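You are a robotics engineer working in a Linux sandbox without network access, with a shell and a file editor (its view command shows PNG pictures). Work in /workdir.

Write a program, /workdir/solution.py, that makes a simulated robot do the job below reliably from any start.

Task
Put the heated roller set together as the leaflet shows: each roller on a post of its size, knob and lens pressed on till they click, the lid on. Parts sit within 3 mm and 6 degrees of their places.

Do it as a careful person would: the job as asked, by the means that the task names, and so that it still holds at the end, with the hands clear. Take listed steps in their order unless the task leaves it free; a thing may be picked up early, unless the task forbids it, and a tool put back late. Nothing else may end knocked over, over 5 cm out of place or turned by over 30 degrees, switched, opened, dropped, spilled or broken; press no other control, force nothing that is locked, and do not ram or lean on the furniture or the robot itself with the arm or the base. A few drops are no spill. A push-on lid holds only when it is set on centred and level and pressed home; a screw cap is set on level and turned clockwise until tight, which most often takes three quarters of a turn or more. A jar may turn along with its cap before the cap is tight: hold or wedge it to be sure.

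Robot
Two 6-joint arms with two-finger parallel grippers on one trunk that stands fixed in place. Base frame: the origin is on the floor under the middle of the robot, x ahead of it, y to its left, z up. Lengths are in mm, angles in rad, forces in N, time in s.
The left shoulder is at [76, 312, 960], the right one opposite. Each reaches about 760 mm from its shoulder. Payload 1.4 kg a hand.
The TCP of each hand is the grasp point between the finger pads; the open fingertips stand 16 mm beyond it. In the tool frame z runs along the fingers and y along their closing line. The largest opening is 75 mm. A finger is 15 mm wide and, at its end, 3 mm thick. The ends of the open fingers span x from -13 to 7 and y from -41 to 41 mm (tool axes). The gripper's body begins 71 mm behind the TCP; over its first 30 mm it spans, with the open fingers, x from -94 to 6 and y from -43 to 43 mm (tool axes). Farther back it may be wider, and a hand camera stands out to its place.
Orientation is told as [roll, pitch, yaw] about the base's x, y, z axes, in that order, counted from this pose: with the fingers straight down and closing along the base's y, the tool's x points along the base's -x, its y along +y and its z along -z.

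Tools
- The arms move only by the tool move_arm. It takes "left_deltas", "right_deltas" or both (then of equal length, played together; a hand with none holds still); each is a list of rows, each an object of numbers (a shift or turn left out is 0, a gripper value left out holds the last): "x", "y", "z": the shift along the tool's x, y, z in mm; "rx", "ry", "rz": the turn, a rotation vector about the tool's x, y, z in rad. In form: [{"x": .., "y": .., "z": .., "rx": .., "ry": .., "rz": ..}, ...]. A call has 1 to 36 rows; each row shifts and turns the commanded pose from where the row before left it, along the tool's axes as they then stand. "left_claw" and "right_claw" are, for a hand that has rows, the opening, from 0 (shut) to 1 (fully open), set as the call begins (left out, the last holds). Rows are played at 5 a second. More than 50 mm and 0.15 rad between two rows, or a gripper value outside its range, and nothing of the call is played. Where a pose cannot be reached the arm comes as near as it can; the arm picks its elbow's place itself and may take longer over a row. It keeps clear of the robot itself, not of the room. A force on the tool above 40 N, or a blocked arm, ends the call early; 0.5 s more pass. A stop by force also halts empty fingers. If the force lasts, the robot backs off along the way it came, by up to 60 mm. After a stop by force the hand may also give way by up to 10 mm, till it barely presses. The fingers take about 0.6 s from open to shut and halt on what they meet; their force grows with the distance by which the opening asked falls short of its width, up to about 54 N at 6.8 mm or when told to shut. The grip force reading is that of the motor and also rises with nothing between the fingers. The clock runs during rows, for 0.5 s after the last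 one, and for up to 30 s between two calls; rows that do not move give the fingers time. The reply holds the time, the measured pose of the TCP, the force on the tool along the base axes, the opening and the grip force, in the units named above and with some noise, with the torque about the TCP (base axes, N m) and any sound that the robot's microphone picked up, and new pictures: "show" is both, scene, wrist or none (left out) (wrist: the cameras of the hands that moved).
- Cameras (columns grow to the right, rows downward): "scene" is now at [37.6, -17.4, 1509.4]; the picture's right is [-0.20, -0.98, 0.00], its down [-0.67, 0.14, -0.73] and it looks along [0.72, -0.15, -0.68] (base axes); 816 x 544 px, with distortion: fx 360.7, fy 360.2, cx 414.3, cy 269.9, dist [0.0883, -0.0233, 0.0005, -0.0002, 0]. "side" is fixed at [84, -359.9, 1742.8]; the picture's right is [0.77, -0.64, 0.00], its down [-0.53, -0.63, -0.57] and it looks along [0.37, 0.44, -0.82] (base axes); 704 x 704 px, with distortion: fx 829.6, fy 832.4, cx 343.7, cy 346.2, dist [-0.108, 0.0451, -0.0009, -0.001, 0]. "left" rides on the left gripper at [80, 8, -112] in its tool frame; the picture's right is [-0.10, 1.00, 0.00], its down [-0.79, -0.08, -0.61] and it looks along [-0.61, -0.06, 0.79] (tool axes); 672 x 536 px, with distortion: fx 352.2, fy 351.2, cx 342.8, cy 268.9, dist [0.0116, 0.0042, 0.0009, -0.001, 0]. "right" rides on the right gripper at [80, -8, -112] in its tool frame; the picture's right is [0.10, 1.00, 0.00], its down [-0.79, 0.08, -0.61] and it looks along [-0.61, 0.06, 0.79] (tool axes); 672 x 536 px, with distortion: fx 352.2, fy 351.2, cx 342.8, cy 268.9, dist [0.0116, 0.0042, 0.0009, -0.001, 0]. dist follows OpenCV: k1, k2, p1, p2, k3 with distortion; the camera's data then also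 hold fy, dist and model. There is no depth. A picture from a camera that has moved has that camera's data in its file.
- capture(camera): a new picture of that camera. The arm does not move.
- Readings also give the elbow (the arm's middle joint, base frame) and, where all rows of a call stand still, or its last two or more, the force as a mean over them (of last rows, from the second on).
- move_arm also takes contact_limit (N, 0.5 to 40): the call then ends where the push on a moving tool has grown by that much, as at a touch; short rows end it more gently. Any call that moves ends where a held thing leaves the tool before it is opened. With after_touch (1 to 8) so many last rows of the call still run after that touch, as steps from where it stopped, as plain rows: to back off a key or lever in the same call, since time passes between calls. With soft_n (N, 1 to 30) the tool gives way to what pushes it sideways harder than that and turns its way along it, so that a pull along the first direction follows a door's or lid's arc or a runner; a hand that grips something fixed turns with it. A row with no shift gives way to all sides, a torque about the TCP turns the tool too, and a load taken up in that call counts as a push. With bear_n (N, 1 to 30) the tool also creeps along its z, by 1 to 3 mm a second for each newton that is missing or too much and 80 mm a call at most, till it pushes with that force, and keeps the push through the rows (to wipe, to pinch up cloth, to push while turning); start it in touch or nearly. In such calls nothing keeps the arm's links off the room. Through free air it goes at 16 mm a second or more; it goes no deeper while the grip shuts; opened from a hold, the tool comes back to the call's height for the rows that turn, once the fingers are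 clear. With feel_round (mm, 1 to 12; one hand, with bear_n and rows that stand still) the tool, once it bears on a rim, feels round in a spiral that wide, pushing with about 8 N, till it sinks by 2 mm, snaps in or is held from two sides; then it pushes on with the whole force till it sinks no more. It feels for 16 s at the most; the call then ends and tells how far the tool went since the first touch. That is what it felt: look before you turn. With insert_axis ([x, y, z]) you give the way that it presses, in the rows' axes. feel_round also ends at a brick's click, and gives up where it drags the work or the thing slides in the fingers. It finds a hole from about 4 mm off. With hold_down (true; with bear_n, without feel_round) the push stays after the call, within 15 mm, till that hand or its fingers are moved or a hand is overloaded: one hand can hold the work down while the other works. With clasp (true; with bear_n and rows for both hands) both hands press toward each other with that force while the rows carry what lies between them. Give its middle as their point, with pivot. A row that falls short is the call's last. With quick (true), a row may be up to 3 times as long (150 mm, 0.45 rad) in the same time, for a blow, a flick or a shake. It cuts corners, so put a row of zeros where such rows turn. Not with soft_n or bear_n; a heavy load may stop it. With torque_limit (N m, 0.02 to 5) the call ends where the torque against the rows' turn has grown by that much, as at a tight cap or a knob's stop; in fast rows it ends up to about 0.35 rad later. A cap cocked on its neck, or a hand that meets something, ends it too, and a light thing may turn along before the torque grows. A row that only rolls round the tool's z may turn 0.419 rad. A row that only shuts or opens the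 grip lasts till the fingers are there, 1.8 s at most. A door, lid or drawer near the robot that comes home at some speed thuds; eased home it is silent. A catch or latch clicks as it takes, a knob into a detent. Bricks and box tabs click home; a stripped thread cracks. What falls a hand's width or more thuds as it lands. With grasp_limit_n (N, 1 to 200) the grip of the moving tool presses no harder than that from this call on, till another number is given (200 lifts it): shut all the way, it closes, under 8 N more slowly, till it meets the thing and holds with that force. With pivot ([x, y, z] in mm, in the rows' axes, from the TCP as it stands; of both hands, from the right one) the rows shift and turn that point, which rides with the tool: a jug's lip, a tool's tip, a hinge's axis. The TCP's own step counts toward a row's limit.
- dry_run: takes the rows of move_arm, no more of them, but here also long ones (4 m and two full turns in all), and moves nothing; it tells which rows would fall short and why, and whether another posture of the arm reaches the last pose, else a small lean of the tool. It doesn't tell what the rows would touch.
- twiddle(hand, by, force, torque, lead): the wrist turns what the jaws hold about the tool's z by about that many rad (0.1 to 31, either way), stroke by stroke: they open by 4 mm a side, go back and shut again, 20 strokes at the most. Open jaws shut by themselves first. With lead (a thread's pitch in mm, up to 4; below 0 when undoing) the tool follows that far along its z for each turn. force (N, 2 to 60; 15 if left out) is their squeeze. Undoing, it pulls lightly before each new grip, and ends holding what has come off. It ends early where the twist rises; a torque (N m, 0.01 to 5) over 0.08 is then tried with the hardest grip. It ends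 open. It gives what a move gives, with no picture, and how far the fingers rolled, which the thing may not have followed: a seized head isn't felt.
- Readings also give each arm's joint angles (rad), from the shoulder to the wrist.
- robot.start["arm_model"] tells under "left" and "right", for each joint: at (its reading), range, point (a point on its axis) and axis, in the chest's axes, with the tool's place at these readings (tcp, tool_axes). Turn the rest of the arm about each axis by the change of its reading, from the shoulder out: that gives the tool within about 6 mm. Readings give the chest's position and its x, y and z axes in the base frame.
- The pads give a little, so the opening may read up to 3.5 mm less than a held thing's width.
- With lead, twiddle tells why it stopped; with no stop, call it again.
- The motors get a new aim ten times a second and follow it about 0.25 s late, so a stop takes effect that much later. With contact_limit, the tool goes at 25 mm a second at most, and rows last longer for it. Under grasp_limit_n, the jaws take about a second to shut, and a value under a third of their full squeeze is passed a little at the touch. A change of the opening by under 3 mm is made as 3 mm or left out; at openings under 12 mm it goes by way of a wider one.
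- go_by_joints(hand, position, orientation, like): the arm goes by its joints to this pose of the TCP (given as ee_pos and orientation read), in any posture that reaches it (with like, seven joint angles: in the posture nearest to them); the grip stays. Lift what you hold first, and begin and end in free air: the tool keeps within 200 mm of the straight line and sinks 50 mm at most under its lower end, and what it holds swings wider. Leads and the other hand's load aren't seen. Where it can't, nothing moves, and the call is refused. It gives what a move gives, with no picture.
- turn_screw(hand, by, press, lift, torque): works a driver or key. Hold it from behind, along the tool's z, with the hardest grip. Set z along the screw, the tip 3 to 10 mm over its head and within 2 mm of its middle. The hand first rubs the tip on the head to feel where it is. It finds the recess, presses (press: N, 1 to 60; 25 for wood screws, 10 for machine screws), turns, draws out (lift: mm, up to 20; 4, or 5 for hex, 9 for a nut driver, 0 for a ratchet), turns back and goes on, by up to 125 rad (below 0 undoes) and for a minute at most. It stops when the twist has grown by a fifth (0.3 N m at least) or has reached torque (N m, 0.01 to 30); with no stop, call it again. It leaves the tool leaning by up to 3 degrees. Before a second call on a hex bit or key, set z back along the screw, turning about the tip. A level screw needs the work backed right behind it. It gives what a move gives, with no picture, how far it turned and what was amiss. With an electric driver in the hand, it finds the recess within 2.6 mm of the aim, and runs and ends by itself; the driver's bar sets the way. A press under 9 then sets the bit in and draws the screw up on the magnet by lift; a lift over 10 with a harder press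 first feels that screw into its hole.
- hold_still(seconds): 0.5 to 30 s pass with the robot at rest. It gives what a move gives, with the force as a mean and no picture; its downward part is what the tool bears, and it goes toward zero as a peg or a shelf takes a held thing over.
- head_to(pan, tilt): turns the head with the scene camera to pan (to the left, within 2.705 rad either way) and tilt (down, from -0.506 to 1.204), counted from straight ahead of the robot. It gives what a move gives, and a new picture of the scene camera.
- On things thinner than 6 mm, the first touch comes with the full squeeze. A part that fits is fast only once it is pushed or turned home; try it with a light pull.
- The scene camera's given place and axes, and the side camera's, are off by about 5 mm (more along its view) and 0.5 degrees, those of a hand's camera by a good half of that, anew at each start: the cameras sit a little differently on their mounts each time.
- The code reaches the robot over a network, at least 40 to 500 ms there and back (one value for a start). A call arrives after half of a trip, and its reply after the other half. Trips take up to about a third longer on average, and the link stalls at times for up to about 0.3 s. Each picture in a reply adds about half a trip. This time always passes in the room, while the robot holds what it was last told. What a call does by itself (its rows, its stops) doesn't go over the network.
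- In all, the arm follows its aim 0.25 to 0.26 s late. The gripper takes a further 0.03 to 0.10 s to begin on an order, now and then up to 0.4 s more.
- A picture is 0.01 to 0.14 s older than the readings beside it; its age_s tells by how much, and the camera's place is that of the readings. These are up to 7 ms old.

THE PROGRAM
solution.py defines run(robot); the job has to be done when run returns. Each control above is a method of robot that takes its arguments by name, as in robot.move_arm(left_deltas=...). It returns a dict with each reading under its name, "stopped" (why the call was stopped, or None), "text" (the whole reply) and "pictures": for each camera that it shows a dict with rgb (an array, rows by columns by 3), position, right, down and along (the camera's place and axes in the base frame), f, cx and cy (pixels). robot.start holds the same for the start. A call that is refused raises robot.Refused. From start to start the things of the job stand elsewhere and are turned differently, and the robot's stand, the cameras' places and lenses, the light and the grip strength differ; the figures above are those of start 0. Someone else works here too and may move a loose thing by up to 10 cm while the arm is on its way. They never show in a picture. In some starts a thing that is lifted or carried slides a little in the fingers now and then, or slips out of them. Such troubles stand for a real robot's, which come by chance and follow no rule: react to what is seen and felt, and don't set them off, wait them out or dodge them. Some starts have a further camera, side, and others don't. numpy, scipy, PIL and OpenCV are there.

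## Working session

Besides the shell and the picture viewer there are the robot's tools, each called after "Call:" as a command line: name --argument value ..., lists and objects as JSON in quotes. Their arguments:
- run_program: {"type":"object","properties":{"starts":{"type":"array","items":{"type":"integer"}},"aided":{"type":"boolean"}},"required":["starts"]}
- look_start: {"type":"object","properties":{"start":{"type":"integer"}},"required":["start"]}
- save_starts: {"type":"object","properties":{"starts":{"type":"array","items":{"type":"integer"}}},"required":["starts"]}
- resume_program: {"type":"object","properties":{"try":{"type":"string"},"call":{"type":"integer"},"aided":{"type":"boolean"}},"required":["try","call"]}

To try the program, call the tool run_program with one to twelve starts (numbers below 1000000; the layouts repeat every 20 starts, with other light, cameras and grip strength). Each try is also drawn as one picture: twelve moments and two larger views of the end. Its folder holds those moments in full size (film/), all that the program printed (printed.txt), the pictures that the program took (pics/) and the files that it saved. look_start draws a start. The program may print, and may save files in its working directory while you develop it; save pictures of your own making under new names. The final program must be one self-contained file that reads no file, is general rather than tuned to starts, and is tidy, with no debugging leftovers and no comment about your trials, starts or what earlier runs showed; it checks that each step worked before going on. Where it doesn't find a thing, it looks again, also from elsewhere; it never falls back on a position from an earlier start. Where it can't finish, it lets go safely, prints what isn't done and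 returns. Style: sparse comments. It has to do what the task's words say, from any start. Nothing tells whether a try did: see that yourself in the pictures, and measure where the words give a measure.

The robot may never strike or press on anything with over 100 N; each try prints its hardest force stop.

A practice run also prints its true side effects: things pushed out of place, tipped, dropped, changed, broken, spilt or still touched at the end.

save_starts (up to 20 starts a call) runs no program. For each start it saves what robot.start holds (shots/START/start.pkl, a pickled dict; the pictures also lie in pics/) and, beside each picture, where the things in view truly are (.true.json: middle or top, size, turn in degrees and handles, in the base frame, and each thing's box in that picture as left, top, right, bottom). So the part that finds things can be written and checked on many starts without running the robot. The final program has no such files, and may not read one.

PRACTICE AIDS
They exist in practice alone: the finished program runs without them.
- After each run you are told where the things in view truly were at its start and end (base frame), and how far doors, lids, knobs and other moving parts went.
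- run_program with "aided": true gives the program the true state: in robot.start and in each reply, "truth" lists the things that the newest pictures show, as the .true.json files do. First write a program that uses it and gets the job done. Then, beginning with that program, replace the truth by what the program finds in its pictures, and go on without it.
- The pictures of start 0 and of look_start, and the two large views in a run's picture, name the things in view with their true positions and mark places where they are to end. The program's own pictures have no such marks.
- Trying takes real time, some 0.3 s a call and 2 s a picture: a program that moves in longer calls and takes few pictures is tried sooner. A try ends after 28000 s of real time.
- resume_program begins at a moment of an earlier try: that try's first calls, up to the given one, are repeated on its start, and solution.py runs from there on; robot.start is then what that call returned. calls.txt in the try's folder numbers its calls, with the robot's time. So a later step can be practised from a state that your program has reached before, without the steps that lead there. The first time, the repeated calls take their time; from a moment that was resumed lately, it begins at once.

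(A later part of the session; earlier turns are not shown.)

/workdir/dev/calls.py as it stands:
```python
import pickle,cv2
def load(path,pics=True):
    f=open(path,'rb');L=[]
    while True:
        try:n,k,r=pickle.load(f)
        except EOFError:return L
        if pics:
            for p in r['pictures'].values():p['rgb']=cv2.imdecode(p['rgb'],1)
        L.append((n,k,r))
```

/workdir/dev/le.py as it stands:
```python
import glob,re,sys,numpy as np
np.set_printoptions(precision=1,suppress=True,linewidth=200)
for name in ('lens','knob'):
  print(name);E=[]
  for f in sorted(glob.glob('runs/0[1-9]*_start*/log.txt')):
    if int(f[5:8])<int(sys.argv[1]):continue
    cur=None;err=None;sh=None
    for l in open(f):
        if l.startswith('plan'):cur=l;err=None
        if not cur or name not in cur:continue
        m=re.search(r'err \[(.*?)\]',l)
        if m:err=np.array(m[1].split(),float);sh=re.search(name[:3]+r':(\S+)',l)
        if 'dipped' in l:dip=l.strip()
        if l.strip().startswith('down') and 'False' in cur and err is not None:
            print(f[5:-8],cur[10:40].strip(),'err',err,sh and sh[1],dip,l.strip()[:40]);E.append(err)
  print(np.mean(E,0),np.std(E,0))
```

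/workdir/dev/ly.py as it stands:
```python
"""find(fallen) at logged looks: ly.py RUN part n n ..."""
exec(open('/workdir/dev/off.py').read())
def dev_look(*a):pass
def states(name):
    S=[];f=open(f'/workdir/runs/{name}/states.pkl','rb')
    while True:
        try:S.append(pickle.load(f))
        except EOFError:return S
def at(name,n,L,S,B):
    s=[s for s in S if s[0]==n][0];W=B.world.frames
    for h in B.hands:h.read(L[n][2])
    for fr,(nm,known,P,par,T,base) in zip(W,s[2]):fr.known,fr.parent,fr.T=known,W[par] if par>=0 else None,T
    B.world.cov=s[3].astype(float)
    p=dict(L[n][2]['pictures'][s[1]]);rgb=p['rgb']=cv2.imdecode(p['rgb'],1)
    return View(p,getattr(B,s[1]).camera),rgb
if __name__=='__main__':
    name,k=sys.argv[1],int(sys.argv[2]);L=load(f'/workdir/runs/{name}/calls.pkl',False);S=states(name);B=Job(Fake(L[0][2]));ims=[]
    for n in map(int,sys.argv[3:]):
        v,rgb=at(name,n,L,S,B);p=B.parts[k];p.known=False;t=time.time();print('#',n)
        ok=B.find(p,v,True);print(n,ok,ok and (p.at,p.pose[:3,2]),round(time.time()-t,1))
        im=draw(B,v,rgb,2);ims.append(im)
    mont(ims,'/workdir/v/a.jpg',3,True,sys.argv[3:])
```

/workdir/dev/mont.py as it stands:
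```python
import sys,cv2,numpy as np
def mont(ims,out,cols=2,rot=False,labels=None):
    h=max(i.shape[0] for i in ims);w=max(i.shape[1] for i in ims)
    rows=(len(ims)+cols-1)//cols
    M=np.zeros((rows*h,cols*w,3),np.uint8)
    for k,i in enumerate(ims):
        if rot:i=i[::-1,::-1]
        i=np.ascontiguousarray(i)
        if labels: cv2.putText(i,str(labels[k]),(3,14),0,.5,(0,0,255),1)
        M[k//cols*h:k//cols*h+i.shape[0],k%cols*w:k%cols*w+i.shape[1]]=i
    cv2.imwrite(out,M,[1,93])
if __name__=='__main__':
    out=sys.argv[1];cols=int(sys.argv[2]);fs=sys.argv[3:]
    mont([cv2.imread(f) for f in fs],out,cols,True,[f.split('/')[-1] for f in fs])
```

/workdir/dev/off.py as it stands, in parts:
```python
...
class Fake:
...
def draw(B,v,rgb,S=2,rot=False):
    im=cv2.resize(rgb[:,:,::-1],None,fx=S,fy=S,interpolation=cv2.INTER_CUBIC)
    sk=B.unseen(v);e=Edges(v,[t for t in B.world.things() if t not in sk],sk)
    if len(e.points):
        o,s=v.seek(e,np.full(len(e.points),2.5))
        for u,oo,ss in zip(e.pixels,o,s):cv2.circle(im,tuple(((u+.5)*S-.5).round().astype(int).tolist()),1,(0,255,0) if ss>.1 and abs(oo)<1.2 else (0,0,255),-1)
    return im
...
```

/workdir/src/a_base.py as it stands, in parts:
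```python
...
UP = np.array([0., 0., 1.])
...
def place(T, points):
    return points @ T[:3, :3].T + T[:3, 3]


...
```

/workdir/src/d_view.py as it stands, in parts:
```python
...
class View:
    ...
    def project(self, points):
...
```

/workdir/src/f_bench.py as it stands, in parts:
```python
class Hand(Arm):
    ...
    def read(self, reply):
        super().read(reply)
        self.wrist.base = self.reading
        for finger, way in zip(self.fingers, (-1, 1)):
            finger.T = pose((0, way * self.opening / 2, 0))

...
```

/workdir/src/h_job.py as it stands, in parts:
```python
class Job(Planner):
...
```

```bash
cd /workdir && sed -i "s/cur=None;err=None;sh=None/cur=None;err=None;sh=None;dip=''/" dev/le.py && python3 dev/le.py 14 | cut -c1-170
```

```text
lens
014_start20 left 1.9 [ 20.  -30.9  -8.1] F err [ 1.6 -0.6 -0.8] 17/0.8 dipped [ 1.2 -0.6 -8.4] down [ 0.3 -0.7 -0.9] [-0.1 -0. ] [-1.  
014_start21 left 1.9 [ 20.  -29.4  -5. ] F err [ 1.2 -0.8 -1.9] 18/0.8 dipped [-0.1  0.  -2.8] down [ 0.6 -0.2 -0.7] [-0.3 -0.2] [-0.5 
014_start22 left 1.9 [ 20.  -29.   -6.1] F err [ 0.7  0.2 -1.5] 21/0.8 dipped [-0.4 -0.5 -7.6] down [ 0.6 -1.1  0.1] [0.1 0.1] [-1.4 -0
014_start23 left 1.9 [ 20.  -30.1  -6.4] F err [ 1.1  0.  -1.7] 19/0.7 dipped [ 3.2 -0.3 -5.5] down [1.8 0.7 1. ] [-0.2 -0.2] [-2.6  0.
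014_start24 left 1.9 [ 20.  -34.8  -9.9] F err [ 1.1 -1.1 -1.7] 23/0.7 dipped [ 0.4  0.2 -7.7] down [ 0.9 -0.6  0. ] [-0.3  0.3] [0.4 0
014_start26 left 1.9 [ 20.  -32.   -7.8] F err [ 2.  -0.8 -1.7] 14/1.0 dipped [-0.6  0.2 -7.5] down [ 2.1 -0.7  0.3] [-0.4  0.5] [-1.2 
014_start27 left 2.0 [ 24.  -35.2  -8.9] F err [ 1.8 -0.4 -1.2] 20/0.7 dipped [-0.1 -0.3 -6.4] down [ 1.5 -1.5  1.4] [-0.1  0. ] [-1.2 
014_start28 left 2.0 [ 24.  -29.1  -7.4] F err [ 0.2  0.  -1.1] 18/0.8 dipped [ 4.  -0.5 -1.9] down [ 0.7 -0.3  0.6] [-0.3  0.2] [-0.3 
014_start29 left 1.9 [ 20.  -33.6  -8. ] F err [ 1.  -0.7 -1.6] 15/0.9 dipped [-0.4  0.6 -4.9] down [1.8 0.7 2.2] [ 0.  -0.1] [-2.  0. 
014_start30 left 1.9 [ 20.  -31.   -8.4] F err [ 0.6 -0.6 -0.6] 26/0.7 dipped [ 1.5  0.2 -6.4] down [ 1.2 -0.7 -0.1] [-0.   0.1] [-1.3 
014_start31 left 2.7 [ 40.  -45.8  -8.2] F err [ 0.6  0.2 -0.7] 24/0.7 dipped [ 0.7 -0.2 -9.2] down [1.3 0.6 1.4] [-0.5 -0.4] [-0.8 -0.
022_start0 left 1.9 [ 20.  -30.5  -7.8] F err [ 0.5 -0.2 -1. ] 21/0.8 dipped [ 2.4 -0.1 -3.7] down [ 0.1 -1.3 -0.6] [-0.1 -0.1] [-0.9 
022_start13 left 2.4 [ 32.  -42.2  -8.6] F err [ 0.7 -0.4 -1. ] 23/0.8 dipped [ 0.5 -0.2 -7.9] down [ 0.7 -0.7  1.5] [-0.2 -0.2] [-0.5 
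022_start3 left 1.9 [ 20.  -41.3  -9.3] F err [ 1.3 -0.3 -1.1] 21/1.0 dipped [ 2.6  0.4 -4.2] down [ 0.7 -1.2 -1. ] [-0.1  0.2] [0.5 0
022_start8 left 2.0 [ 24.  -30.7 -10.1] F err [ 0.6 -0.6 -0.6] 21/0.8 dipped [ 1.8 -0.4 -7. ] down [ 0.4 -2.4  0.4] [0.1 0.5] [-1.7  0
024_start2 left 4.4 [ 20.  -31.5  -8.7] F err [ 1.6 -0.6 -0.8] 21/0.7 dipped [ 0.5  0.1 -6.4] down [-0.6 -1.  -1. ] [-0.3  0.1] [ 1.7 
025_start14 left 4.5 [ 20.  -35.7  -8.9] F err [ 1.1 -0.7 -1.2] 17/0.8 dipped [-0.4 -0.3 -6.5] down [ 1.3 -1.9  1.7] [-0.3 -0.2] [-1.1 
025_start2 left 4.4 [ 20.  -32.1  -8.6] F err [ 1.1 -0.4 -0.2] 21/0.7 dipped [ 1.8 -0.1 -5.3] down [-0.3 -1.2 -0.2] [ 0.1 -0.1] [ 0.1 
025_start5 left 4.4 [ 20.  -32.7  -6.7] F err [ 0.3 -0.4 -0.5] 23/0.6 dipped [-0.1 -0.1 -9.1] down [-0.2 -0.6  1.1] [-0.1 -0.3] [-1.2 
026_start1 left 4.4 [ 20.  -25.6  -4.2] F err [ 3.9 -0.4  0.4] 22/0.7 dipped [ 2.6 -0.2 -4.7] down [ 2.5 -1.1 -0.6] [-0.7 -0. ] [ 0.8 
026_start1 left 4.7 [28.  -4.3 -4.2] Fals err [ 3.   0.1 -0.1] 35/0.8 dipped [ 3.3 -0.1 -2.4] down [ 2.8 -0.5 -1.1] [-0.4  0.1] [-0.8 
026_start1 left 5.2 [36.  -4.3 -4.1] Fals err [ 3.7 -0.4  0.9] 30/0.5 dipped [ 2.3 -0.3 -5.8] down [ 3.7 -2.9 -0.3] [-0.8  0.3] [-0.  
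026_start4 left 4.4 [ 20.   -7.6 -10.5] F err [ 1.9 -0.3 -1.5] 18/0.8 dipped [ 1.9 -0.7 -6. ] down [ 1.7  1.4 -0.2] [-0.2 -0.2] [-1.2 
026_start6 left 4.5 [ 20.  -30.7 -10.7] F err [ 1.6 -1.  -0.3] 23/0.8 dipped [-0.7 -0.3 -8.5] down [-0.2 -0.8 -0.7] [0.1 0.3] [-2.5  1
029_start36 left 4.4 [ 20.  -30.2  -6.4] F err [ 1.  -0.6 -1.3] 21/0.8 dipped [-3.3  0.2 -6.5] down [ 2.1 -0.4 -0.3] [-0.5  0.3] [ 1.1 
029_start38 left 4.5 [ 24.  -33.1  -6.2] F err [ 1.1 -0.8 -1.3] 19/0.7 dipped [-1.  -0.1 -6.2] down [ 1.5 -1.8  0.6] [-0.2  0.2] [-0.7 
029_start39 left 4.5 [ 24.  -34.3  -5.4] F err [ 1.1 -0.3 -1.4] 23/0.7 dipped [-1.  -0.3 -6.3] down [1.7 0.2 0.7] [-0.5 -0.2] [-0.8  0.
029_start41 left 4.4 [ 20.  -27.9  -5. ] F err [-0.3 -0.  -0. ] 20/0.8 dipped [ 1.3 -0.3 -7.1] down [ 0.5 -0.   1.1] [-0.2 -0.4] [-2.2 
029_start42 left 4.5 [ 20.  -33.1  -6.4] F err [ 1.8 -0.3 -1.8] 18/0.8 dipped [ 0.8 -0.3 -7.3] down [ 2.2 -0.4  1.3] [-0.7  0.1] [-0.1 
029_start43 left 4.5 [ 20.  -33.6  -8.4] F err [ 1.3 -0.4 -0.8] 15/0.9 dipped [-0.6 -0.5 -6. ] down [ 0.8 -0.1  2. ] [-0.1  0. ] [-1.7 
030_start0 left 4.4 [20.  -7.5 -7.9] Fals err [ 0.9 -0.3 -0.8] 23/0.7 dipped [ 3.2 -0.8 -5.6] down [ 0.7  1.  -0.2] [ 0.  -0.4] [-1.3 
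030_start1 left 4.4 [20.  -4.6 -4.2] Fals err [ 0.6  0.  -0.7] 21/0.6 dipped [ 0.1  1.  -6.7] down [ 0.1 -2.8  0.4] [-0.1  0.1] [0.6 0
030_start3 left 4.4 [20.  -6.1 -8.7] Fals err [ 0.8 -0.5 -1.8] 19/0.7 dipped [-1.1  0.4 -6.3] down [ 1.8  1.3 -0. ] [-0.5 -0.3] [-0.3 
030_start6 left 4.4 [ 20.  -30.2 -10.4] F err [ 0.9 -0.4 -0.1] 24/1.0 dipped [-0.5  0.2 -5.2] down [-0.  -0.6 -0.2] [-0.3  0.1] [-1.3 
031_start14 left 4.4 [ 20.  -32.1  -8.7] F err [ 0.6 -0.4 -1.1] 19/0.9 dipped [ 1.6  0.5 -8.1] down [ 1.1 -1.2  1.7] [0. 0.] [-2.1  0.2
031_start6 left 4.4 [ 20.   -7.8 -10.4] F err [ 1.7 -0.3 -0.9] 22/0.6 dipped [ 1.2  0.  -7.7] down [ 1.  -0.7  0. ] [-0.3  0. ] [-1.1 
031_start9 left 4.5 [ 24.  -34.8  -5.7] F err [ 2.8  0.  -2. ] 16/0.7 dipped [ 3.2 -0.5 -4.2] down [-1.8  0.5  2. ] [0.3 0.1] [1.6 0.2
[ 1.3 -0.4 -1. ] [0.9 0.3 0.7]
knob
014_start20 left 2.2 [ 52.  -42.7 -22.3] F err [ 1.3 -0.5 -1.6] 48/0.9 dipped [ 0.3 -0.  -7.9] down [ 0.9 -0.6  0.1] [-0.6  0.2] [ 0.4 
014_start21 left 2.2 [ 52.  -40.7 -19.5] F err [ 0.9 -0.3 -0.5] 50/1.0 dipped [ -0.3  -0.  -11.5] down [ 0.2 -0.5 -1. ] [ 0.1 -0.1] [-0.1 
014_start22 left 2.0 [ 48.  -42.2 -20.9] F err [ 0.3  0.4 -0.7] 45/0.6 dipped [ 0.6 -0.  -8.8] down [ 0.2 -0.6  0.4] [ 0.  -0.1] [-0.8 
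014_start23 right 2.0 [48.  19.7 39.4] Fal err [ 0.7  0.4 -1.2] 43/0.8  down [-5.6  0.4 -1.4] [0.3 0. ] [2.1 0.5
014_start23 left 2.4 [ 52.  -48.8 -21. ] F err [ 0.2  0.2 -0.5] 49/1.0 dipped [ 0.8  0.3 -8.5] down [-0.7  1.3  2.6] [-0.1  0.2] [ 2.5 
014_start24 right 1.8 [44.  19.  39.2] Fal err [ 0.8  0.5 -2.1] 44/0.2 dipped [-0.2  0.  -7.5] down [-0.4  0.  -2.3] [ 0.5 -0.2] [-3.1 
014_start26 right 1.8 [44.  18.9 39. ] Fal err [-0.5 -0.2 -0. ] 46/0.8 dipped [ 0.8  2.7 -2. ] down [-1.1 -0.4 -2.4] [ 0.4 -0. ] [1.3 1
014_start27 right 2.0 [48.  20.1 40.1] Fal err [ 1.4  1.2 -1.4] 49/0.7 dipped [-0.8  0.2 -9.9] down [-0.4  2.2 -2.6] [-0. -0.] [-2.  -1
014_start28 right 2.0 [48.  18.7 38.6] Fal err [ 3.2  2.8 -1.5] 46/0.7 dipped [ 2.4  3.  -0.4] down [ 1.4  3.  -2.8] [-0.3 -0.7] [-0.8 
014_start29 left 2.0 [ 48.  -43.  -22.4] F err [-0.2  0.4  0. ] 46/0.6 dipped [ 1.4 -0.2 -5. ] down [-0.6  0.5 -1.1] [-0.   0.2] [ 0.5 
014_start30 left 2.2 [ 52.  -43.1 -22.7] F err [ 0.8 -0.8 -1.4] 46/1.0 dipped [ -0.1   0.4 -10. ] down [-0.4 -0.3  1.9] [ 0.1 -0.1] [ 1.9 
014_start31 right 2.2 [48.  19.8 39.6] Fal err [ 2.5  1.6 -1.4] 46/0.7 dipped [-2.2  0.7 -8.5] down [ 0.4  2.6 -2. ] [-0.5 -0.3] [1.8 1
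022_start0 left 2.0 [ 44.  -46.2 -22. ] F err [-0.9 -0.9 -0.2] 39/0.5 dipped [ 1.4 -0.4 -5.1] down [ 8.4 -2.5  9.5] [-1.9  0.6] [-1.9 
022_start0 left 2.0 [ 44.  -46.2 -22. ] F err [ 0.4 -1.1 -0.9] 43/0.6 dipped [ 1.3 -1.1 -7.1] down [ 5.2 -2.6  7.5] [-1.2  0.3] [-3.6 
022_start0 left 2.0 [ 44.  -46.2 -22. ] F err [ 1.5 -1.3 -0.5] 40/0.7 dipped [ 0.6 -0.  -7. ] down [ 4.8 -2.1  7.4] [-0.8  0.7] [-4.5 
022_start0 left 2.0 [ 44.  -46.2 -22. ] F err [ 2.6 -2.  -0.5] 37/0.6 dipped [ 0.1 -0.6 -7.1] down [2.6 0.3 7.6] [-0.6  0.8] [-1.1  0.
022_start0 left 2.0 [ 44.  -46.2 -22. ] F err [ 3.6 -2.6 -1.1] 43/0.6 dipped [ 0.7 -0.5 -7.1] down [ 5.6 -1.5  6.8] [-1.2  0.8] [-3.8 
022_start0 left 2.0 [ 44.  -46.2 -22. ] F err [ 3.  -2.1 -1.2] 38/0.6 dipped [ 0.1 -0.2 -7.6] down [ 5.3 -2.1  7. ] [-1.4  0.2] [-1.4 
022_start0 left 2.0 [ 44.  -46.2 -22. ] F err [ 4.  -1.9 -0.8] 37/0.7 dipped [ 0.1 -0.2 -7.6] down [ 1.  -2.2 -0.1] [-0.4  0.4] [-0.2 
022_start0 left 0.9 [ 28.  -17.5 -22. ] F err [ 0.6  0.4 -0.1] 40/0.9 dipped [ 2.7 -1.4 -3.5] down [ 3.7 -0.9  9.9] [-0.9  0.3] [0.2 0
022_start0 left 0.9 [ 28.  -17.5 -22. ] F err [0.6 0.6 0.5] 40/0.8 dipped [ 2.7 -1.4 -3.7] down [ 3.1 -1.   9.6] [-0.9  0.4] [ 0.1 
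022_start0 left 0.9 [ 28.  -17.5 -22. ] F err [ 1.5  0.  -0.1] 39/0.9 dipped [ 1.  -1.2 -4.7] down [5.5 0.4 9.5] [-1.3  0.1] [-0.4  0.
022_start0 left 0.9 [ 28.  -17.5 -22. ] F err [ 1.4 -0.4 -0.4] 40/0.8 dipped [-0.8  0.3 -5.3] down [ 1.4 -0.3  9.1] [-0.4  0.3] [ 1.  
022_start0 left 0.9 [ 28.  -17.5 -22. ] F err [ 1.9 -0.3 -0.9] 38/0.8 dipped [ 2.4 -1.  -5.8] down [ 5.4 -0.9  8.9] [-1.6  0.6] [ 2.6 
022_start0 left 0.9 [ 28.  -17.5 -22. ] F err [ 1.7 -0.6 -1.1] 38/0.8 dipped [-0.6  0.8 -6.7] down [-1.4  1.2  7.6] [0.1 0.1] [ 2.1 -0
022_start0 left 0.9 [ 28.  -17.5 -22. ] F err [ 1.2 -0.4 -1. ] 40/0.9 dipped [-0.6  0.8 -6.7] down [ 1.3 -2.  -0.1] [0. 0.] [-0.  -0.1
022_start0 left 1.3 [ 36.  -17.6 -22. ] F err [1.4 0.8 0.6] 41/0.7 dipped [-0.3 -0.9 -5.9] down [ 5.  -1.9  8.5] [-1.5  0.5] [-0.1 
022_start0 left 1.3 [ 36.  -17.6 -22. ] F err [ 1.3 -0.1 -0.1] 41/0.7 dipped [ 1.5 -1.1 -6. ] down [ 7.2 -1.9  8.4] [-1.8  0.4] [-1.7 
022_start0 left 1.3 [ 36.  -17.6 -22. ] F err [ 1.5 -0.4 -0.5] 39/0.7 dipped [-0.3 -0.3 -5. ] down [10.4 -3.6  9.1] [-2.5  0.7] [-1.1 
022_start0 left 1.3 [ 36.  -17.6 -22. ] F err [ 2.1 -0.5 -0.7] 41/0.8 dipped [ 3.3 -1.2 -7.2] down [ 4.3 -4.5  7.5] [-1.3  0.6] [ 0.5 
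022_start0 left 1.3 [ 36.  -17.6 -22. ] F err [ 2.8 -1.3 -1. ] 41/0.8 dipped [ 0.2 -0.3 -5.8] down [ 3.4 -3.7  8.1] [-0.9 -0. ] [-1.4 
022_start0 left 1.3 [ 36.  -17.6 -22. ] F err [ 2.7 -2.1 -1.4] 40/0.8 dipped [ 0.5  0.1 -7.1] down [ 0.8 -3.   7.7] [-0.5  0.5] [-0.3 
022_start0 left 1.3 [ 36.  -17.6 -22. ] F err [ 3.  -1.5 -1.2] 39/0.9 dipped [ 0.5  0.1 -7.1] down [-1.8 -3.2 -0.5] [0.1 0. ] [ 1.1 -0
022_start0 left 2.1 [ 28.  -17.7 -22. ] F err [ 0.6 -0.   0.6] 38/0.9 dipped [ 1.8 -0.7 -4.7] down [ 4.3 -2.1  9.7] [-1.   0.2] [-1.8 
022_start0 left 2.1 [ 28.  -17.7 -22. ] F err [-0.  -0.4  0.2] 38/0.9 dipped [ 0.9 -0.4 -5.5] down [ 3.4 -0.3  8.6] [-0.9  0.1] [-1.2 
022_start0 left 2.1 [ 28.  -17.7 -22. ] F err [ 0.7 -0.3  0.6] 38/0.9 dipped [ 1.5 -0.7 -4.3] down [ 4.9 -1.7  9.8] [-1.1  0.1] [-1.3 
022_start0 left 2.1 [ 28.  -17.7 -22. ] F err [ 0.2 -0.3 -0.1] 39/0.9 dipped [-0.2 -0.1 -4.9] down [ 1.9 -3.1  9.8] [-0.9  0.3] [ 2.  
022_start0 left 2.1 [ 28.  -17.7 -22. ] F err [ 0.3 -0.9 -0.1] 37/0.9 dipped [-0.7 -0.1 -5.2] down [ 3.4 -2.6  9.5] [-1.   0.3] [-1.1 
022_start0 left 2.1 [ 28.  -17.7 -22. ] F err [ 1.2 -1.4 -0.6] 37/0.9 dipped [ 0.4 -0.1 -6.8] down [ 1.4 -0.6  8.2] [-0.6  0. ] [ 0.9 
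022_start0 left 2.1 [ 28.  -17.7 -22. ] F err [ 0.9 -1.4 -0.2] 37/0.9 dipped [ 0.4 -0.1 -6.8] down [-2.2 -1.2  0.2] [ 0.6 -0.2] [-0.8 
022_start0 left 1.7 [ 20.  -17.7 -22. ] F err [-0.6 -0.8  1.2] 35/1.0 dipped [ 0.9 -1.1 -4.9] down [2.7 0.8 9.5] [-0.7  0. ] [-0.7  0.
022_start0 left 1.7 [ 20.  -17.7 -22. ] F err [-0.2  0.1  0.6] 34/1.0 dipped [ 0.4 -0.7 -5.5] down [1.5 1.  8.8] [-0.7 -0.2] [-4.9  1.
022_start0 left 1.7 [ 20.  -17.7 -22. ] F err [-0.5 -0.2  0.8] 34/1.0 dipped [ 2.9 -0.5 -4. ] down [ 3.8 -0.9 10.5] [-1.2  0.3] [ 0.7 
022_start0 left 1.7 [ 20.  -17.7 -22. ] F err [ 0.1 -0.4  1.1] 34/1.0 dipped [-1.8  1.4 -5.9] down [-1.4  0.6  9.4] [-0.2  0.1] [-1.5 
022_start0 left 1.7 [ 20.  -17.7 -22. ] F err [ 1.  -0.1  1.1] 34/1.0 dipped [ 4.6 -1.5 -3.3] down [ 6.3 -3.6 11.2] [-1.9  0.8] [-3.9 
022_start0 left 1.7 [ 20.  -17.7 -22. ] F err [ 0.4 -0.1  1.4] 34/1.0 dipped [-0.4  0.2 -5.4] down [ 2.7 -1.1  9.9] [-1.1  0.4] [ 1.1 
022_start0 left 1.7 [ 20.  -17.7 -22. ] F err [0.1 0.4 1. ] 35/1.0 dipped [-0.4  0.2 -5.4] down [ 2.6 -1.6  1.7] [-0.7  0.2] [-1.  
022_start13 right 2.1 [48.  19.9 39.7] Fal err [ 0.1  0.3 -0.4] 45/0.6  down [-0.8  2.5 -2.4] [0.3 0.6] [-0.4 -0
022_start13 left 2.6 [ 52.  -49.6 -22.8] F err [-2.1  0.8 -0.4] 52/0.7 dipped [-0.6  0.6 -8.7] down [-2.7 -1.1  0.7] [ 0.5 -0.3] [ 0.8 
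022_start3 left 2.4 [ 48.  -43.9 -23.6] F err [-0.9  0.4  0.2] 43/0.5 dipped [-1.   0.5 -8.2] down [-0.   1.   0.9] [ 0.  -0.1] [-2.  
022_start8 left 2.4 [ 52.  -44.8 -24. ] F err [ 0.8 -0.4 -0.1] 52/0.8 dipped [-0.  -0.1 -7.8] down [-1.6 -1.4  0.8] [0.1 0.5] [ 2.7 -0
024_start2 right 4.6 [48.  20.2 40.2] Fal err [ 0.3  1.8 -2. ] 48/0.9 dipped [-0.1  0.2 -8.6] down [-1.9 -0.4  0.4] [0.5 0.1] [0.6 1.3
025_start14 right 4.5 [48.  19.9 39.8] Fal err [ 0.1  0.9 -1.2] 48/0.8 dipped [2.2 1.1 0.1] down [-0.4 -0.3 -0.1] [-0.2  0. ] [0.7 0
025_start2 right 4.6 [48.  20.2 40.1] Fal err [ 0.2  1.  -1.7] 46/0.8 dipped [-0.  -0.  -5.1] down [-1.1  0.5 -1.9] [ 0.2 -0.2] [-1.7 
025_start5 right 4.6 [48.  19.8 39.7] Fal err [ 0.5  1.6 -2.3] 50/0.7 dipped [ 0.6  0.6 -3.3] down [ 0.4 -0.2 -0.6] [-0.2 -0.1] [-1.2 
026_start1 left 4.3 [ 44.  -43.3 -18.6] F err [-0.8  1.5  0.4] 42/0.4 dipped [ 2.  -0.3 -4. ] down [ 7.6 -2.9 10.6] [-2.2  0.9] [-2.3 
026_start1 left 4.3 [ 44.  -43.3 -18.6] F err [-0.7  1.5  0.8] 39/0.5 dipped [ 3.3 -1.1 -5.4] down [ 5.9 -2.9  8.8] [-1.8  0.4] [-2.1 
026_start1 left 4.3 [ 44.  -43.3 -18.6] F err [-0.5  1.   0.9] 38/0.5 dipped [ 0.8 -0.1 -5.3] down [ 7.5 -2.9  9. ] [-1.8  0.6] [-1.8 
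026_start1 left 4.3 [ 44.  -43.3 -18.6] F err [0.6 0.5 0.6] 37/0.4 dipped [ 0.3 -0.3 -3.6] down [ 5.9 -4.1 10.4] [-1.5  1. ] [-1.3 
026_start1 left 4.3 [ 44.  -43.3 -18.6] F err [0.7 1.  1.1] 38/0.4 dipped [ 1.3  0.6 -3.7] down [ 5.1 -1.6 10.4] [-1.   0.9] [-2.9 
026_start1 left 4.3 [ 44.  -43.3 -18.6] F err [0.  0.4 1. ] 39/0.5 dipped [-0.1 -0.4 -4.6] down [6.9 0.  8.8] [-1.3  1. ] [-2.2  0.
026_start1 left 4.3 [ 44.  -43.3 -18.6] F err [1.2 1.  0.3] 39/0.5 dipped [-0.1 -0.4 -4.6] down [ 0.4 -3.3  0.9] [0.1 0.2] [-1.3 -0
026_start1 left 3.4 [ 28.   -5.3 -18.6] F err [-0.2 -0.8  0.8] 42/0.8 dipped [ 0.6 -1.2 -4. ] down [ 2.7 -1.2  9.2] [-0.8  0.4] [-0.4 
026_start1 left 3.4 [ 28.   -5.3 -18.6] F err [-0.  -1.   0.1] 42/0.9 dipped [ 1.  -0.9 -6.1] down [ 4.1 -0.4  8.9] [-1.4  0.3] [ 0.6 
026_start1 left 3.4 [ 28.   -5.3 -18.6] F err [ 0.1 -1.   0.2] 42/0.8 dipped [ 1.9 -1.  -4.7] down [ 3.4 -0.6  9.8] [-1.   0.3] [-1.2 
026_start1 left 3.4 [ 28.   -5.3 -18.6] F err [ 0.6 -0.9 -0.3] 43/0.9 dipped [ 0.4  0.1 -5. ] down [ 3.4 -2.   7.8] [-1.1  0.2] [ 0.5 
026_start1 left 3.4 [ 28.   -5.3 -18.6] F err [-0.1 -0.   0.4] 41/0.9 dipped [-1.6 -0.1 -5.9] down [ 2.4 -2.9  9.2] [-1.2  0.1] [ 1.4 
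026_start1 left 3.4 [ 28.   -5.3 -18.6] F err [ 0.3 -0.4  0. ] 39/1.0 dipped [ 2.2 -1.2 -5.8] down [ 4.1 -2.9  8.9] [-1.4  0.2] [ 1.7 
026_start1 left 3.4 [ 28.   -5.3 -18.6] F err [ 0.4 -0.9 -0.2] 42/1.0 dipped [ 2.2 -1.2 -5.8] down [-1.1 -2.2  0. ] [0.1 0.1] [-0.8  0
026_start1 left 3.8 [ 36.   -5.2 -18.6] F err [ 0.8 -1.1  0.4] 44/0.9 dipped [ 2.5 -0.9 -3.2] down [ 3.5 -0.9  8.5] [-0.9  0. ] [-0.4 
026_start1 left 3.8 [ 36.   -5.2 -18.6] F err [ 1.  -0.8 -0.4] 40/0.8 dipped [ 1.6 -0.4 -4.5] down [ 6.2 -1.5  9.5] [-1.8  0.2] [0.2 0
026_start1 left 3.8 [ 36.   -5.2 -18.6] F err [ 2.3 -0.9 -0.6] 40/0.8 dipped [ 0.4 -0.4 -4.9] down [ 1.5 -1.6  8.8] [-0.3 -0.1] [-0.7 
026_start1 left 3.8 [ 36.   -5.2 -18.6] F err [ 2.7 -1.3  0.2] 40/0.8 dipped [-2.8  0.9 -6.2] down [ 2.9 -3.6  8. ] [-1.   0.4] [-1.  
026_start1 left 3.8 [ 36.   -5.2 -18.6] F err [ 3.1 -1.  -0.2] 41/0.7 dipped [ 0.1 -1.  -6.7] down [ 2.4 -3.   8. ] [-0.7  0.6] [-0.9 
026_start1 left 3.8 [ 36.   -5.2 -18.6] F err [ 3.6 -1.6 -1.1] 42/0.9 dipped [-0.6 -0.4 -6.7] down [-3.  -0.3  8.2] [0.6 0.2] [-0.8  0
026_start1 left 3.8 [ 36.   -5.2 -18.6] F err [ 4.1 -0.7 -1. ] 44/0.7 dipped [-0.6 -0.4 -6.7] down [-2.6 -4.3 -0.9] [0.8 0.1] [-2.   0
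026_start1 left 4.2 [ 20.   -5.4 -18.6] F err [ 0.6 -0.6  0.9] 39/0.9 dipped [ 0.  -1.3 -4.5] down [0.7 0.3 8.7] [-0.5  0.2] [-1.8  0.
026_start1 left 4.2 [ 20.   -5.4 -18.6] F err [ 0.7 -0.3  0.6] 39/1.0 dipped [ 0.1  0.7 -5.9] down [-0.4  0.3  8.3] [-0.1 -0.2] [-5.1 
026_start1 left 4.2 [ 20.   -5.4 -18.6] F err [1.1 0.  0.4] 38/1.0 dipped [-4.   1.5 -7.1] down [-2.5 -0.3  8.3] [ 0.4 -0. ] [-3.5 
026_start1 left 4.2 [ 20.   -5.4 -18.6] F err [ 1.  -0.8  0. ] 38/1.0 dipped [ 0.2 -0.5 -6.6] down [-1.5  0.6  8.4] [-0.5  0.2] [-2.6 
026_start1 left 4.2 [ 20.   -5.4 -18.6] F err [ 0.6 -0.2  0.5] 38/1.0 dipped [ 0.  -0.3 -6.5] down [ 3.7 -3.   8.8] [-2.2  0.8] [ 1.1 
026_start1 left 4.2 [ 20.   -5.4 -18.6] F err [ 0.9 -0.2  0.8] 39/1.0 dipped [ 0.3  0.7 -6. ] down [-2.8  1.6  8.5] [-1.7  0.5] [ 1.2 
026_start1 left 4.2 [ 20.   -5.4 -18.6] F err [0.7 1.  1.2] 38/0.8 dipped [ 0.3  0.7 -6. ] down [-13.6   0.6   1.8] [ 4.  -0.6] [-4
026_start1 left 4.7 [ 28.   -5.3 -18.5] F err [-0.5 -0.8  0.9] 41/0.7 dipped [-0.5 -0.1 -5.1] down [ 5.3 -1.1  9.9] [-1.   0.2] [-2.9 
026_start1 left 4.7 [ 28.   -5.3 -18.5] F err [-0.5 -0.4  1.3] 39/1.0 dipped [ 3.3 -0.9 -5.4] down [ 3.9 -0.2  9.6] [-0.6  0.3] [ 0.1 
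026_start1 left 4.7 [ 28.   -5.3 -18.5] F err [ 0.2 -0.   0.5] 39/0.9 dipped [-0.4 -3.  -5.5] down [ 3.7 -1.   9. ] [-1.  -0.3] [-1.1 
026_start1 left 4.7 [ 28.   -5.3 -18.5] F err [ 0.7 -0.1  0.5] 41/0.9 dipped [ 1.2 -0.7 -5.6] down [ 2.  -0.7  8.9] [-1.  -0.2] [ 0.  
026_start1 left 4.7 [ 28.   -5.3 -18.5] F err [0.8 0.1 0.5] 41/0.8 dipped [ 4.3 -1.2 -5.1] down [ 3.3 -3.3  8.6] [-0.8  0.6] [-0.4 
026_start1 left 4.7 [ 28.   -5.3 -18.5] F err [ 1.7 -0.7  0.3] 40/0.9 dipped [-1.6 -0.1 -6. ] down [ 3.6 -1.1  8.5] [-1.4  0.7] [-1.9 
026_start1 left 4.7 [ 28.   -5.3 -18.5] F err [ 2.2 -0.4 -0.4] 40/0.9 dipped [-1.6 -0.1 -6. ] down [-0.7 -3.6 -0.9] [0.3 0.6] [-0.7  0
026_start1 left 5.0 [ 36.   -5.3 -18.5] F err [-1.7 -0.6  0.8] 43/0.7 dipped [-0.1 -0.3 -4.9] down [ 6.1 -2.3  9.5] [-1.7  0.6] [-0.2 
026_start1 left 5.0 [ 36.   -5.3 -18.5] F err [-0.6  0.6  1.6] 40/0.6 dipped [ 3.1 -2.  -5.1] down [ 6.8 -2.7  9.4] [-1.5  0.5] [-2.5 
026_start1 left 5.0 [ 36.   -5.3 -18.5] F err [-0.4 -0.   0.8] 41/0.6 dipped [ 1.4 -0.6 -5.5] down [ 9.2 -2.9  9. ] [-1.8 -0.1] [-2.3 
026_start1 left 5.0 [ 36.   -5.3 -18.5] F err [0.4 0.4 0.8] 42/0.7 dipped [ 1.2 -0.4 -5.4] down [ 7.1 -3.1  9.3] [-1.9  0.6] [-1.1 
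026_start1 left 5.0 [ 36.   -5.3 -18.5] F err [ 1.6 -0.6  0. ] 39/0.7 dipped [ 0.7 -0.1 -4.6] down [ 9.4 -4.9  9.5] [-2.1  0.7] [-2.3 
026_start1 left 5.0 [ 36.   -5.3 -18.5] F err [ 1.7 -0.6 -0.5] 39/0.8 dipped [ 0.5 -0.1 -4.6] down [ 6.3 -4.2  9.8] [-1.9  0.5] [-0.1 
026_start1 left 5.0 [ 36.   -5.3 -18.5] F err [ 2.9  0.1 -1.4] 39/0.9 dipped [ 0.5 -0.1 -4.6] down [-2.6 -0.5 -1. ] [ 1.2 -0.1] [-1.6 
026_start11 left 4.7 [ 48.  -42.3 -21. ] F err [-0.1 -0.  -0.3] 45/0.6 dipped [ 0.1  0.8 -8. ] down [ 0.1 -0.4  1. ] [0.1 0.2] [-0.4  0
026_start4 left 4.3 [ 44.  -46.  -24.7] F err [-0.9  0.7 -0.3] 40/0.5 dipped [-0.5  0.1 -9. ] down [-0.2  0.8  0.7] [0.1 0. ] [-3.2  1
026_start6 right 4.7 [52.  19.3 38.7] Fal err [ 4.6  1.7 -0.9] 47/0.3 dipped [ 0.5  1.  -2.7] down [ 3.   3.  10.8] [-0.8 -1. ] [-2.3 
026_start6 right 4.7 [52.  19.3 38.7] Fal err [ 4.1  1.  -1. ] 47/0.3 dipped [ 1.   1.6 -4.8] down [3.  2.7 8.1] [-0.9 -0.7] [-1.3 -0.
026_start6 right 4.7 [52.  19.3 38.7] Fal err [ 4.3  0.3 -1.7] 48/0.2 dipped [ 1.2  1.7 -3.6] down [2.7 2.8 9.8] [-0.3 -0.5] [-2.5 -2.
026_start6 right 4.7 [52.  19.3 38.7] Fal err [ 3.7  0.4 -2.4] 47/0.3 dipped [-0.2  0.4 -4.6] down [2.5 2.  7.4] [-0.6 -0.8] [-1.6 -0.
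026_start6 right 4.7 [52.  19.3 38.7] Fal err [ 4.  -0.3 -1.5] 47/0.2 dipped [ 1.5  1.  -3.2] down [2.7 3.9 9.8] [-0.5 -0.8] [-3.5 -2.
026_start6 right 4.7 [52.  19.3 38.7] Fal err [ 3.9 -0.2 -1.1] 48/0.4 dipped [-0.7  0.3 -5.9] down [2.4 3.2 7.7] [-0.8 -0.8] [0.1 0.6 
026_start6 right 4.7 [52.  19.3 38.7] Fal err [ 0.9 -1.6  0.3] 50/0.4 dipped [-0.7  0.3 -5.9] down [1.6 3.3 3.3] [-0.8 -0.6] [0.6 0.6 
026_start6 right 5.6 [44.  15.2 38.7] Fal err [ 3.4  0.9 -0.8] 50/0.3 dipped [ 0.1  0.8 -5. ] down [1.8 2.8 9. ] [-0.5 -0.7] [-2.6 -2.
026_start6 right 5.6 [44.  15.2 38.7] Fal err [ 3.   0.5 -1.6] 48/0.4 dipped [ 1.9  2.2 -5. ] down [2.4 3.6 9.3] [-0.5 -0.7] [ 0.1 -0.
026_start6 right 5.6 [44.  15.2 38.7] Fal err [ 2.7  0.6 -1.2] 46/0.5 dipped [ 1.9  1.6 -2.9] down [13.4 10.9 19.8] [-4.  -3.3] [-0.7 
026_start6 right 5.6 [44.  15.2 38.7] Fal err [ 2.5 -0.3 -1.4] 45/0.6 dipped [-0.6 -0.5 -2.8] down [0.9 3.9 8.3] [-3.4 -2.8] [1.3 0.8 
026_start6 right 5.6 [44.  15.2 38.7] Fal err [ 4.1 -0.1 -2.9] 41/0.8 dipped [-0.6 -0.5 -2.8] down [12.9  8.1  0.8] [-1.  -1.2] [-4.4 
026_start6 right 6.0 [52.  14.9 38.8] Fal err [ 5.9  2.  -1.5] 48/0.4 dipped [ 1.7  2.1 -3. ] down [ 3.4  2.8 10.6] [-0.8 -1. ] [-2.3 
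026_start6 right 6.0 [52.  14.9 38.8] Fal err [ 5.7  2.6 -1.1] 48/0.2 dipped [-1.   0.4 -5.6] down [2.7 3.5 8.1] [-0.6 -0.9] [-1.2 -1.
026_start6 right 6.0 [52.  14.9 38.8] Fal err [ 5.7  2.7 -1.7] 49/0.3 dipped [ 0.8  1.  -5.6] down [3.5 3.7 7.6] [-0.5 -0.6] [-3.6 -2.
026_start6 right 6.0 [52.  14.9 38.8] Fal err [ 5.8  2.1 -1.7] 50/0.2 dipped [ 0.4  1.4 -6.1] down [3.4 3.7 7.9] [-0.7 -0.7] [-0.2 -0.
026_start6 right 6.0 [52.  14.9 38.8] Fal err [ 3.5  1.3 -1.6] 51/0.4 dipped [ 0.5  0.9 -3.4] down [ 2.6  4.1 11.4] [-0.7 -1. ] [0.3 0
026_start6 right 6.0 [52.  14.9 38.8] Fal err [ 3.1  0.8 -1.4] 50/0.3 dipped [ 1.2  2.3 -6.1] down [1.8 3.2 8.1] [-0.7 -0.2] [-2.4 -2.
026_start6 right 6.0 [52.  14.9 38.8] Fal err [ 2.4 -0.   0.1] 48/0.4 dipped [ 1.2  2.3 -6.1] down [-1.8 10.   3.2] [ 0.1 -1.1] [-2.5 
029_start36 right 4.6 [48.  19.6 39.4] Fal err [0.6 1.5 0.2] 43/0.5 dipped [ 0.3  0.3 -6.7] down [ 0.1  1.8 -1.2] [0.  0.1] [-2.8 -1
029_start38 right 4.5 [48.  20.2 40. ] Fal err [ 2.4  2.4 -1.1] 45/0.6 dipped [-1.  -0.4 -7.9] down [ 2.3  0.7 -2.6] [-0.5 -0.6] [0.7 0
029_start39 left 4.6 [ 48.  -41.4 -20.1] F err [-1.2  0.8 -0.3] 49/0.5 dipped [ -1.4   0.3 -10.1] down [-0.9 -0.3  0.5] [ 0.2 -0.1] [-0.1 
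029_start41 left 4.7 [ 52.  -40.6 -19.5] F err [ 0.4 -0.4 -0.8] 47/0.9 dipped [-0.3 -0.7 -6. ] down [-0.3 -1.1 -1.3] [ 0.3 -0.1] [-2.2 
029_start42 left 4.6 [ 48.  -42.4 -21.1] F err [-0.1 -0.3 -0.9] 45/0.6 dipped [ 0.4 -0.2 -7.2] down [ 0.  -1.  -0.1] [ 0.1 -0. ] [-2.5 
029_start43 right 4.5 [48.  19.8 39.5] Fal err [ 1.5  2.1 -1.3] 46/0.8 dipped [ 0.5  1.8 -0.8] down [ 1.8 -1.4 -2.5] [-0.6 -0.2] [1.5 1
030_start0 left 7.9 [ 60.   95.9 -22.1] F err [-1.3  1.6  0.1] 45/1.0 dipped [-0.5  0.  -7.3] down [-2.3  1.8  0.5] [-0.1  0. ] [ 2.5 
030_start1 left 7.7 [ 60.  -93.9 -18.6] F err [-0.4  1.  -0. ] 50/1.0 dipped [-0.6  0.2 -8.7] down [0.1 1.1 0.5] [-0.1 -0. ] [-2.   1.
030_start3 left 4.7 [ 52. -43. -23.] Fals err [ 0.7  0.4 -1.1] 45/0.9 dipped [ 0.   0.7 -8.2] down [ 0.8 -0.  -0.9] [-0.2  0.2] [-0.6 
030_start6 left 7.7 [  60.  -109.1  -24.6 err [-0.5  0.6 -0.7] 56/1.0 dipped [-1.3  0.1 -9.3] down [-1.7  0.9  2.1] [ 0.4 -0.2] [ 2.  
031_start1 left 6.0 [ 52.  -40.2 -19. ] F err [ 0.3  0.4 -0.5] 48/1.0 dipped [ 1.4 -0.  -4.8] down [ 0.5 -0.5  0.1] [-0.1 -0.1] [-1.3 
031_start14 right 4.7 [48.  19.8 39.8] Fal err [ 2.3  2.2 -1.7] 44/0.7 dipped [ 0.6 -0.8 -9.1] down [ 0.   1.5 -2.1] [-0.3 -0.5] [1.  1
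031_start6 right 4.5 [44.  18.7 38.8] Fal err [-0.1 -0.1 -0.6] 43/0.6 dipped [-0.4 -0.7 -9.5] down [-0.8  1.4  0. ] [ 0.1 -0.2] [-0.5 
031_start9 left 4.6 [ 48.  -41.8 -20.4] F err [ 0.8  0.3 -0.6] 45/0.6 dipped [-0.7 -0.4 -8.2] down [0. 0. 0.] [0.1 0.2] [-0.8  0.6  6.
[ 1.2  0.  -0.4] [1.6 1.  0.9]
```

```bash
cd /workdir && cat dev/replay.py dev/crop.py dev/off.py | head -90
```

```text
"""python3 dev/replay.py RUN SOLUTION [hook.py] [stop call]: replays logged replies through a build."""
import sys,os,pickle
sys.path.insert(0,'/workdir/dev')
from calls import load
run_,sol=sys.argv[1:3]
L=load(f'/workdir/runs/{run_}/calls.pkl')
os.makedirs('/tmp/rp_'+run_,exist_ok=True);src=open(sol).read();hook=open(sys.argv[3]).read() if len(sys.argv)>3 else ''
stop=int(sys.argv[4]) if len(sys.argv)>4 else len(L)-1
os.chdir('/tmp/rp_'+run_)
if os.path.exists('states.pkl'):os.remove('states.pkl')
class End(BaseException):pass
class R:
    class Refused(Exception):pass
    start=L[0][2];n=0
    def __getattr__(s,name):
        def f(**k):
            R.n+=1
            if R.n>stop:raise End
            a,kk,r=L[R.n]
            if {x:len(v) if isinstance(v,list) else v for x,v in kk.items() if 'claw' not in x}!={x:len(v) if isinstance(v,list) else v for x,v in k.items() if 'claw' not in x}:
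                G['print']('   DIVERGED at',R.n)
                if ('show' in kk)!=('show' in k):raise End
            return r
        return f
G={'__name__':'sol','R':R}
exec(compile(src,sol,'exec'),G);G['_Log']._put=lambda s,x:None
exec(hook,G)
try:G['run'](R())
except End:pass
exec(open('/workdir/dev/ly.py').read().split("if __name__")[0])
def crop(run,ns,k,w=50,z=3.5):
    L=load(f'/workdir/runs/{run}/calls.pkl',False);S=states(run);B=Job(Fake(L[0][2]));out=[]
    for n in ns:
        v,rgb=at(run,n,L,S,B);p=B.parts[k];cx,cy=v.project(place(p.pose,UP*p.height/2)).astype(int)
        im=np.pad(rgb[:,:,::-1],((w+40,w+40),(w+40,w+40),(0,0)))[cy+40:cy+40+2*w,cx+40:cx+40+2*w]
        out.append(cv2.resize(im,None,fx=z,fy=z,interpolation=cv2.INTER_CUBIC))
    return out
if __name__=='__main__':
    ims=crop('026_start1',[575,578,580],8)+crop('026_start6',[443,446,452,455,457],8)+crop('026_start1',[310,312,314,316,318,333,335],7)
    mont(ims,'/workdir/v/a.jpg',5,True)
import sys,os,pickle,glob,time
sys.path.insert(0,'/workdir/dev')
from mont import mont
from calls import load
for f in sorted(glob.glob('/workdir/src/[a-y]_*.py')):exec(compile(open(f).read(),f,'exec'))
np.set_printoptions(precision=1,suppress=True,linewidth=200)
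class Fake:
    def __init__(s,start):s.start=start
def draw(B,v,rgb,S=2,rot=False):
    im=cv2.resize(rgb[:,:,::-1],None,fx=S,fy=S,interpolation=cv2.INTER_CUBIC)
    sk=B.unseen(v);e=Edges(v,[t for t in B.world.things() if t not in sk],sk)
    if len(e.points):
        o,s=v.seek(e,np.full(len(e.points),2.5))
        for u,oo,ss in zip(e.pixels,o,s):cv2.circle(im,tuple(((u+.5)*S-.5).round().astype(int).tolist()),1,(0,255,0) if ss>.1 and abs(oo)<1.2 else (0,0,255),-1)
    return im
def seen(B):return ' '.join(f'{t.name[:3]}{t.name[-1:]}:{c}/{s:.1f}' for t,(c,s) in B.world.seen.items())
```

```bash
cd /workdir && cat dev/ly.py | head -30; cat > dev/lc.py <<'E'
exec(open('/workdir/dev/ly.py').read().split("if __name__")[0])
def crop(run,ns,k,w=32,z=7):
    L=load(f'/workdir/runs/{run}/calls.pkl',False);S=states(run);B=Job(Fake(L[0][2]));out=[]
    for n in ns:
        v,rgb=at(run,n,L,S,B);p=B.parts[k];cx,cy=v.project(place(p.pose,UP*p.height/2)).astype(int)
        im=draw(B,v,rgb,z)
        out.append(im[(cy-w)*z:(cy+w)*z,(cx-w)*z:(cx+w)*z])
    return out
ims=crop('031_start9',[317,319,324,326,335,343],7,40,6)
mont(ims,'/workdir/v/a.jpg',3,True)
E
python3 dev/lc.py
```

```text
"""find(fallen) at logged looks: ly.py RUN part n n ..."""
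exec(open('/workdir/dev/off.py').read())
def dev_look(*a):pass
def states(name):
    S=[];f=open(f'/workdir/runs/{name}/states.pkl','rb')
    while True:
        try:S.append(pickle.load(f))
        except EOFError:return S
def at(name,n,L,S,B):
    s=[s for s in S if s[0]==n][0];W=B.world.frames
    for h in B.hands:h.read(L[n][2])
    for fr,(nm,known,P,par,T,base) in zip(W,s[2]):fr.known,fr.parent,fr.T=known,W[par] if par>=0 else None,T
    B.world.cov=s[3].astype(float)
    p=dict(L[n][2]['pictures'][s[1]]);rgb=p['rgb']=cv2.imdecode(p['rgb'],1)
    return View(p,getattr(B,s[1]).camera),rgb
if __name__=='__main__':
    name,k=sys.argv[1],int(sys.argv[2]);L=load(f'/workdir/runs/{name}/calls.pkl',False);S=states(name);B=Job(Fake(L[0][2]));ims=[]
    for n in map(int,sys.argv[3:]):
        v,rgb=at(name,n,L,S,B);p=B.parts[k];p.known=False;t=time.time();print('#',n)
        ok=B.find(p,v,True);print(n,ok,ok and (p.at,p.pose[:3,2]),round(time.time()-t,1))
        im=draw(B,v,rgb,2);ims.append(im)
    mont(ims,'/workdir/v/a.jpg',3,True,sys.argv[3:])
```

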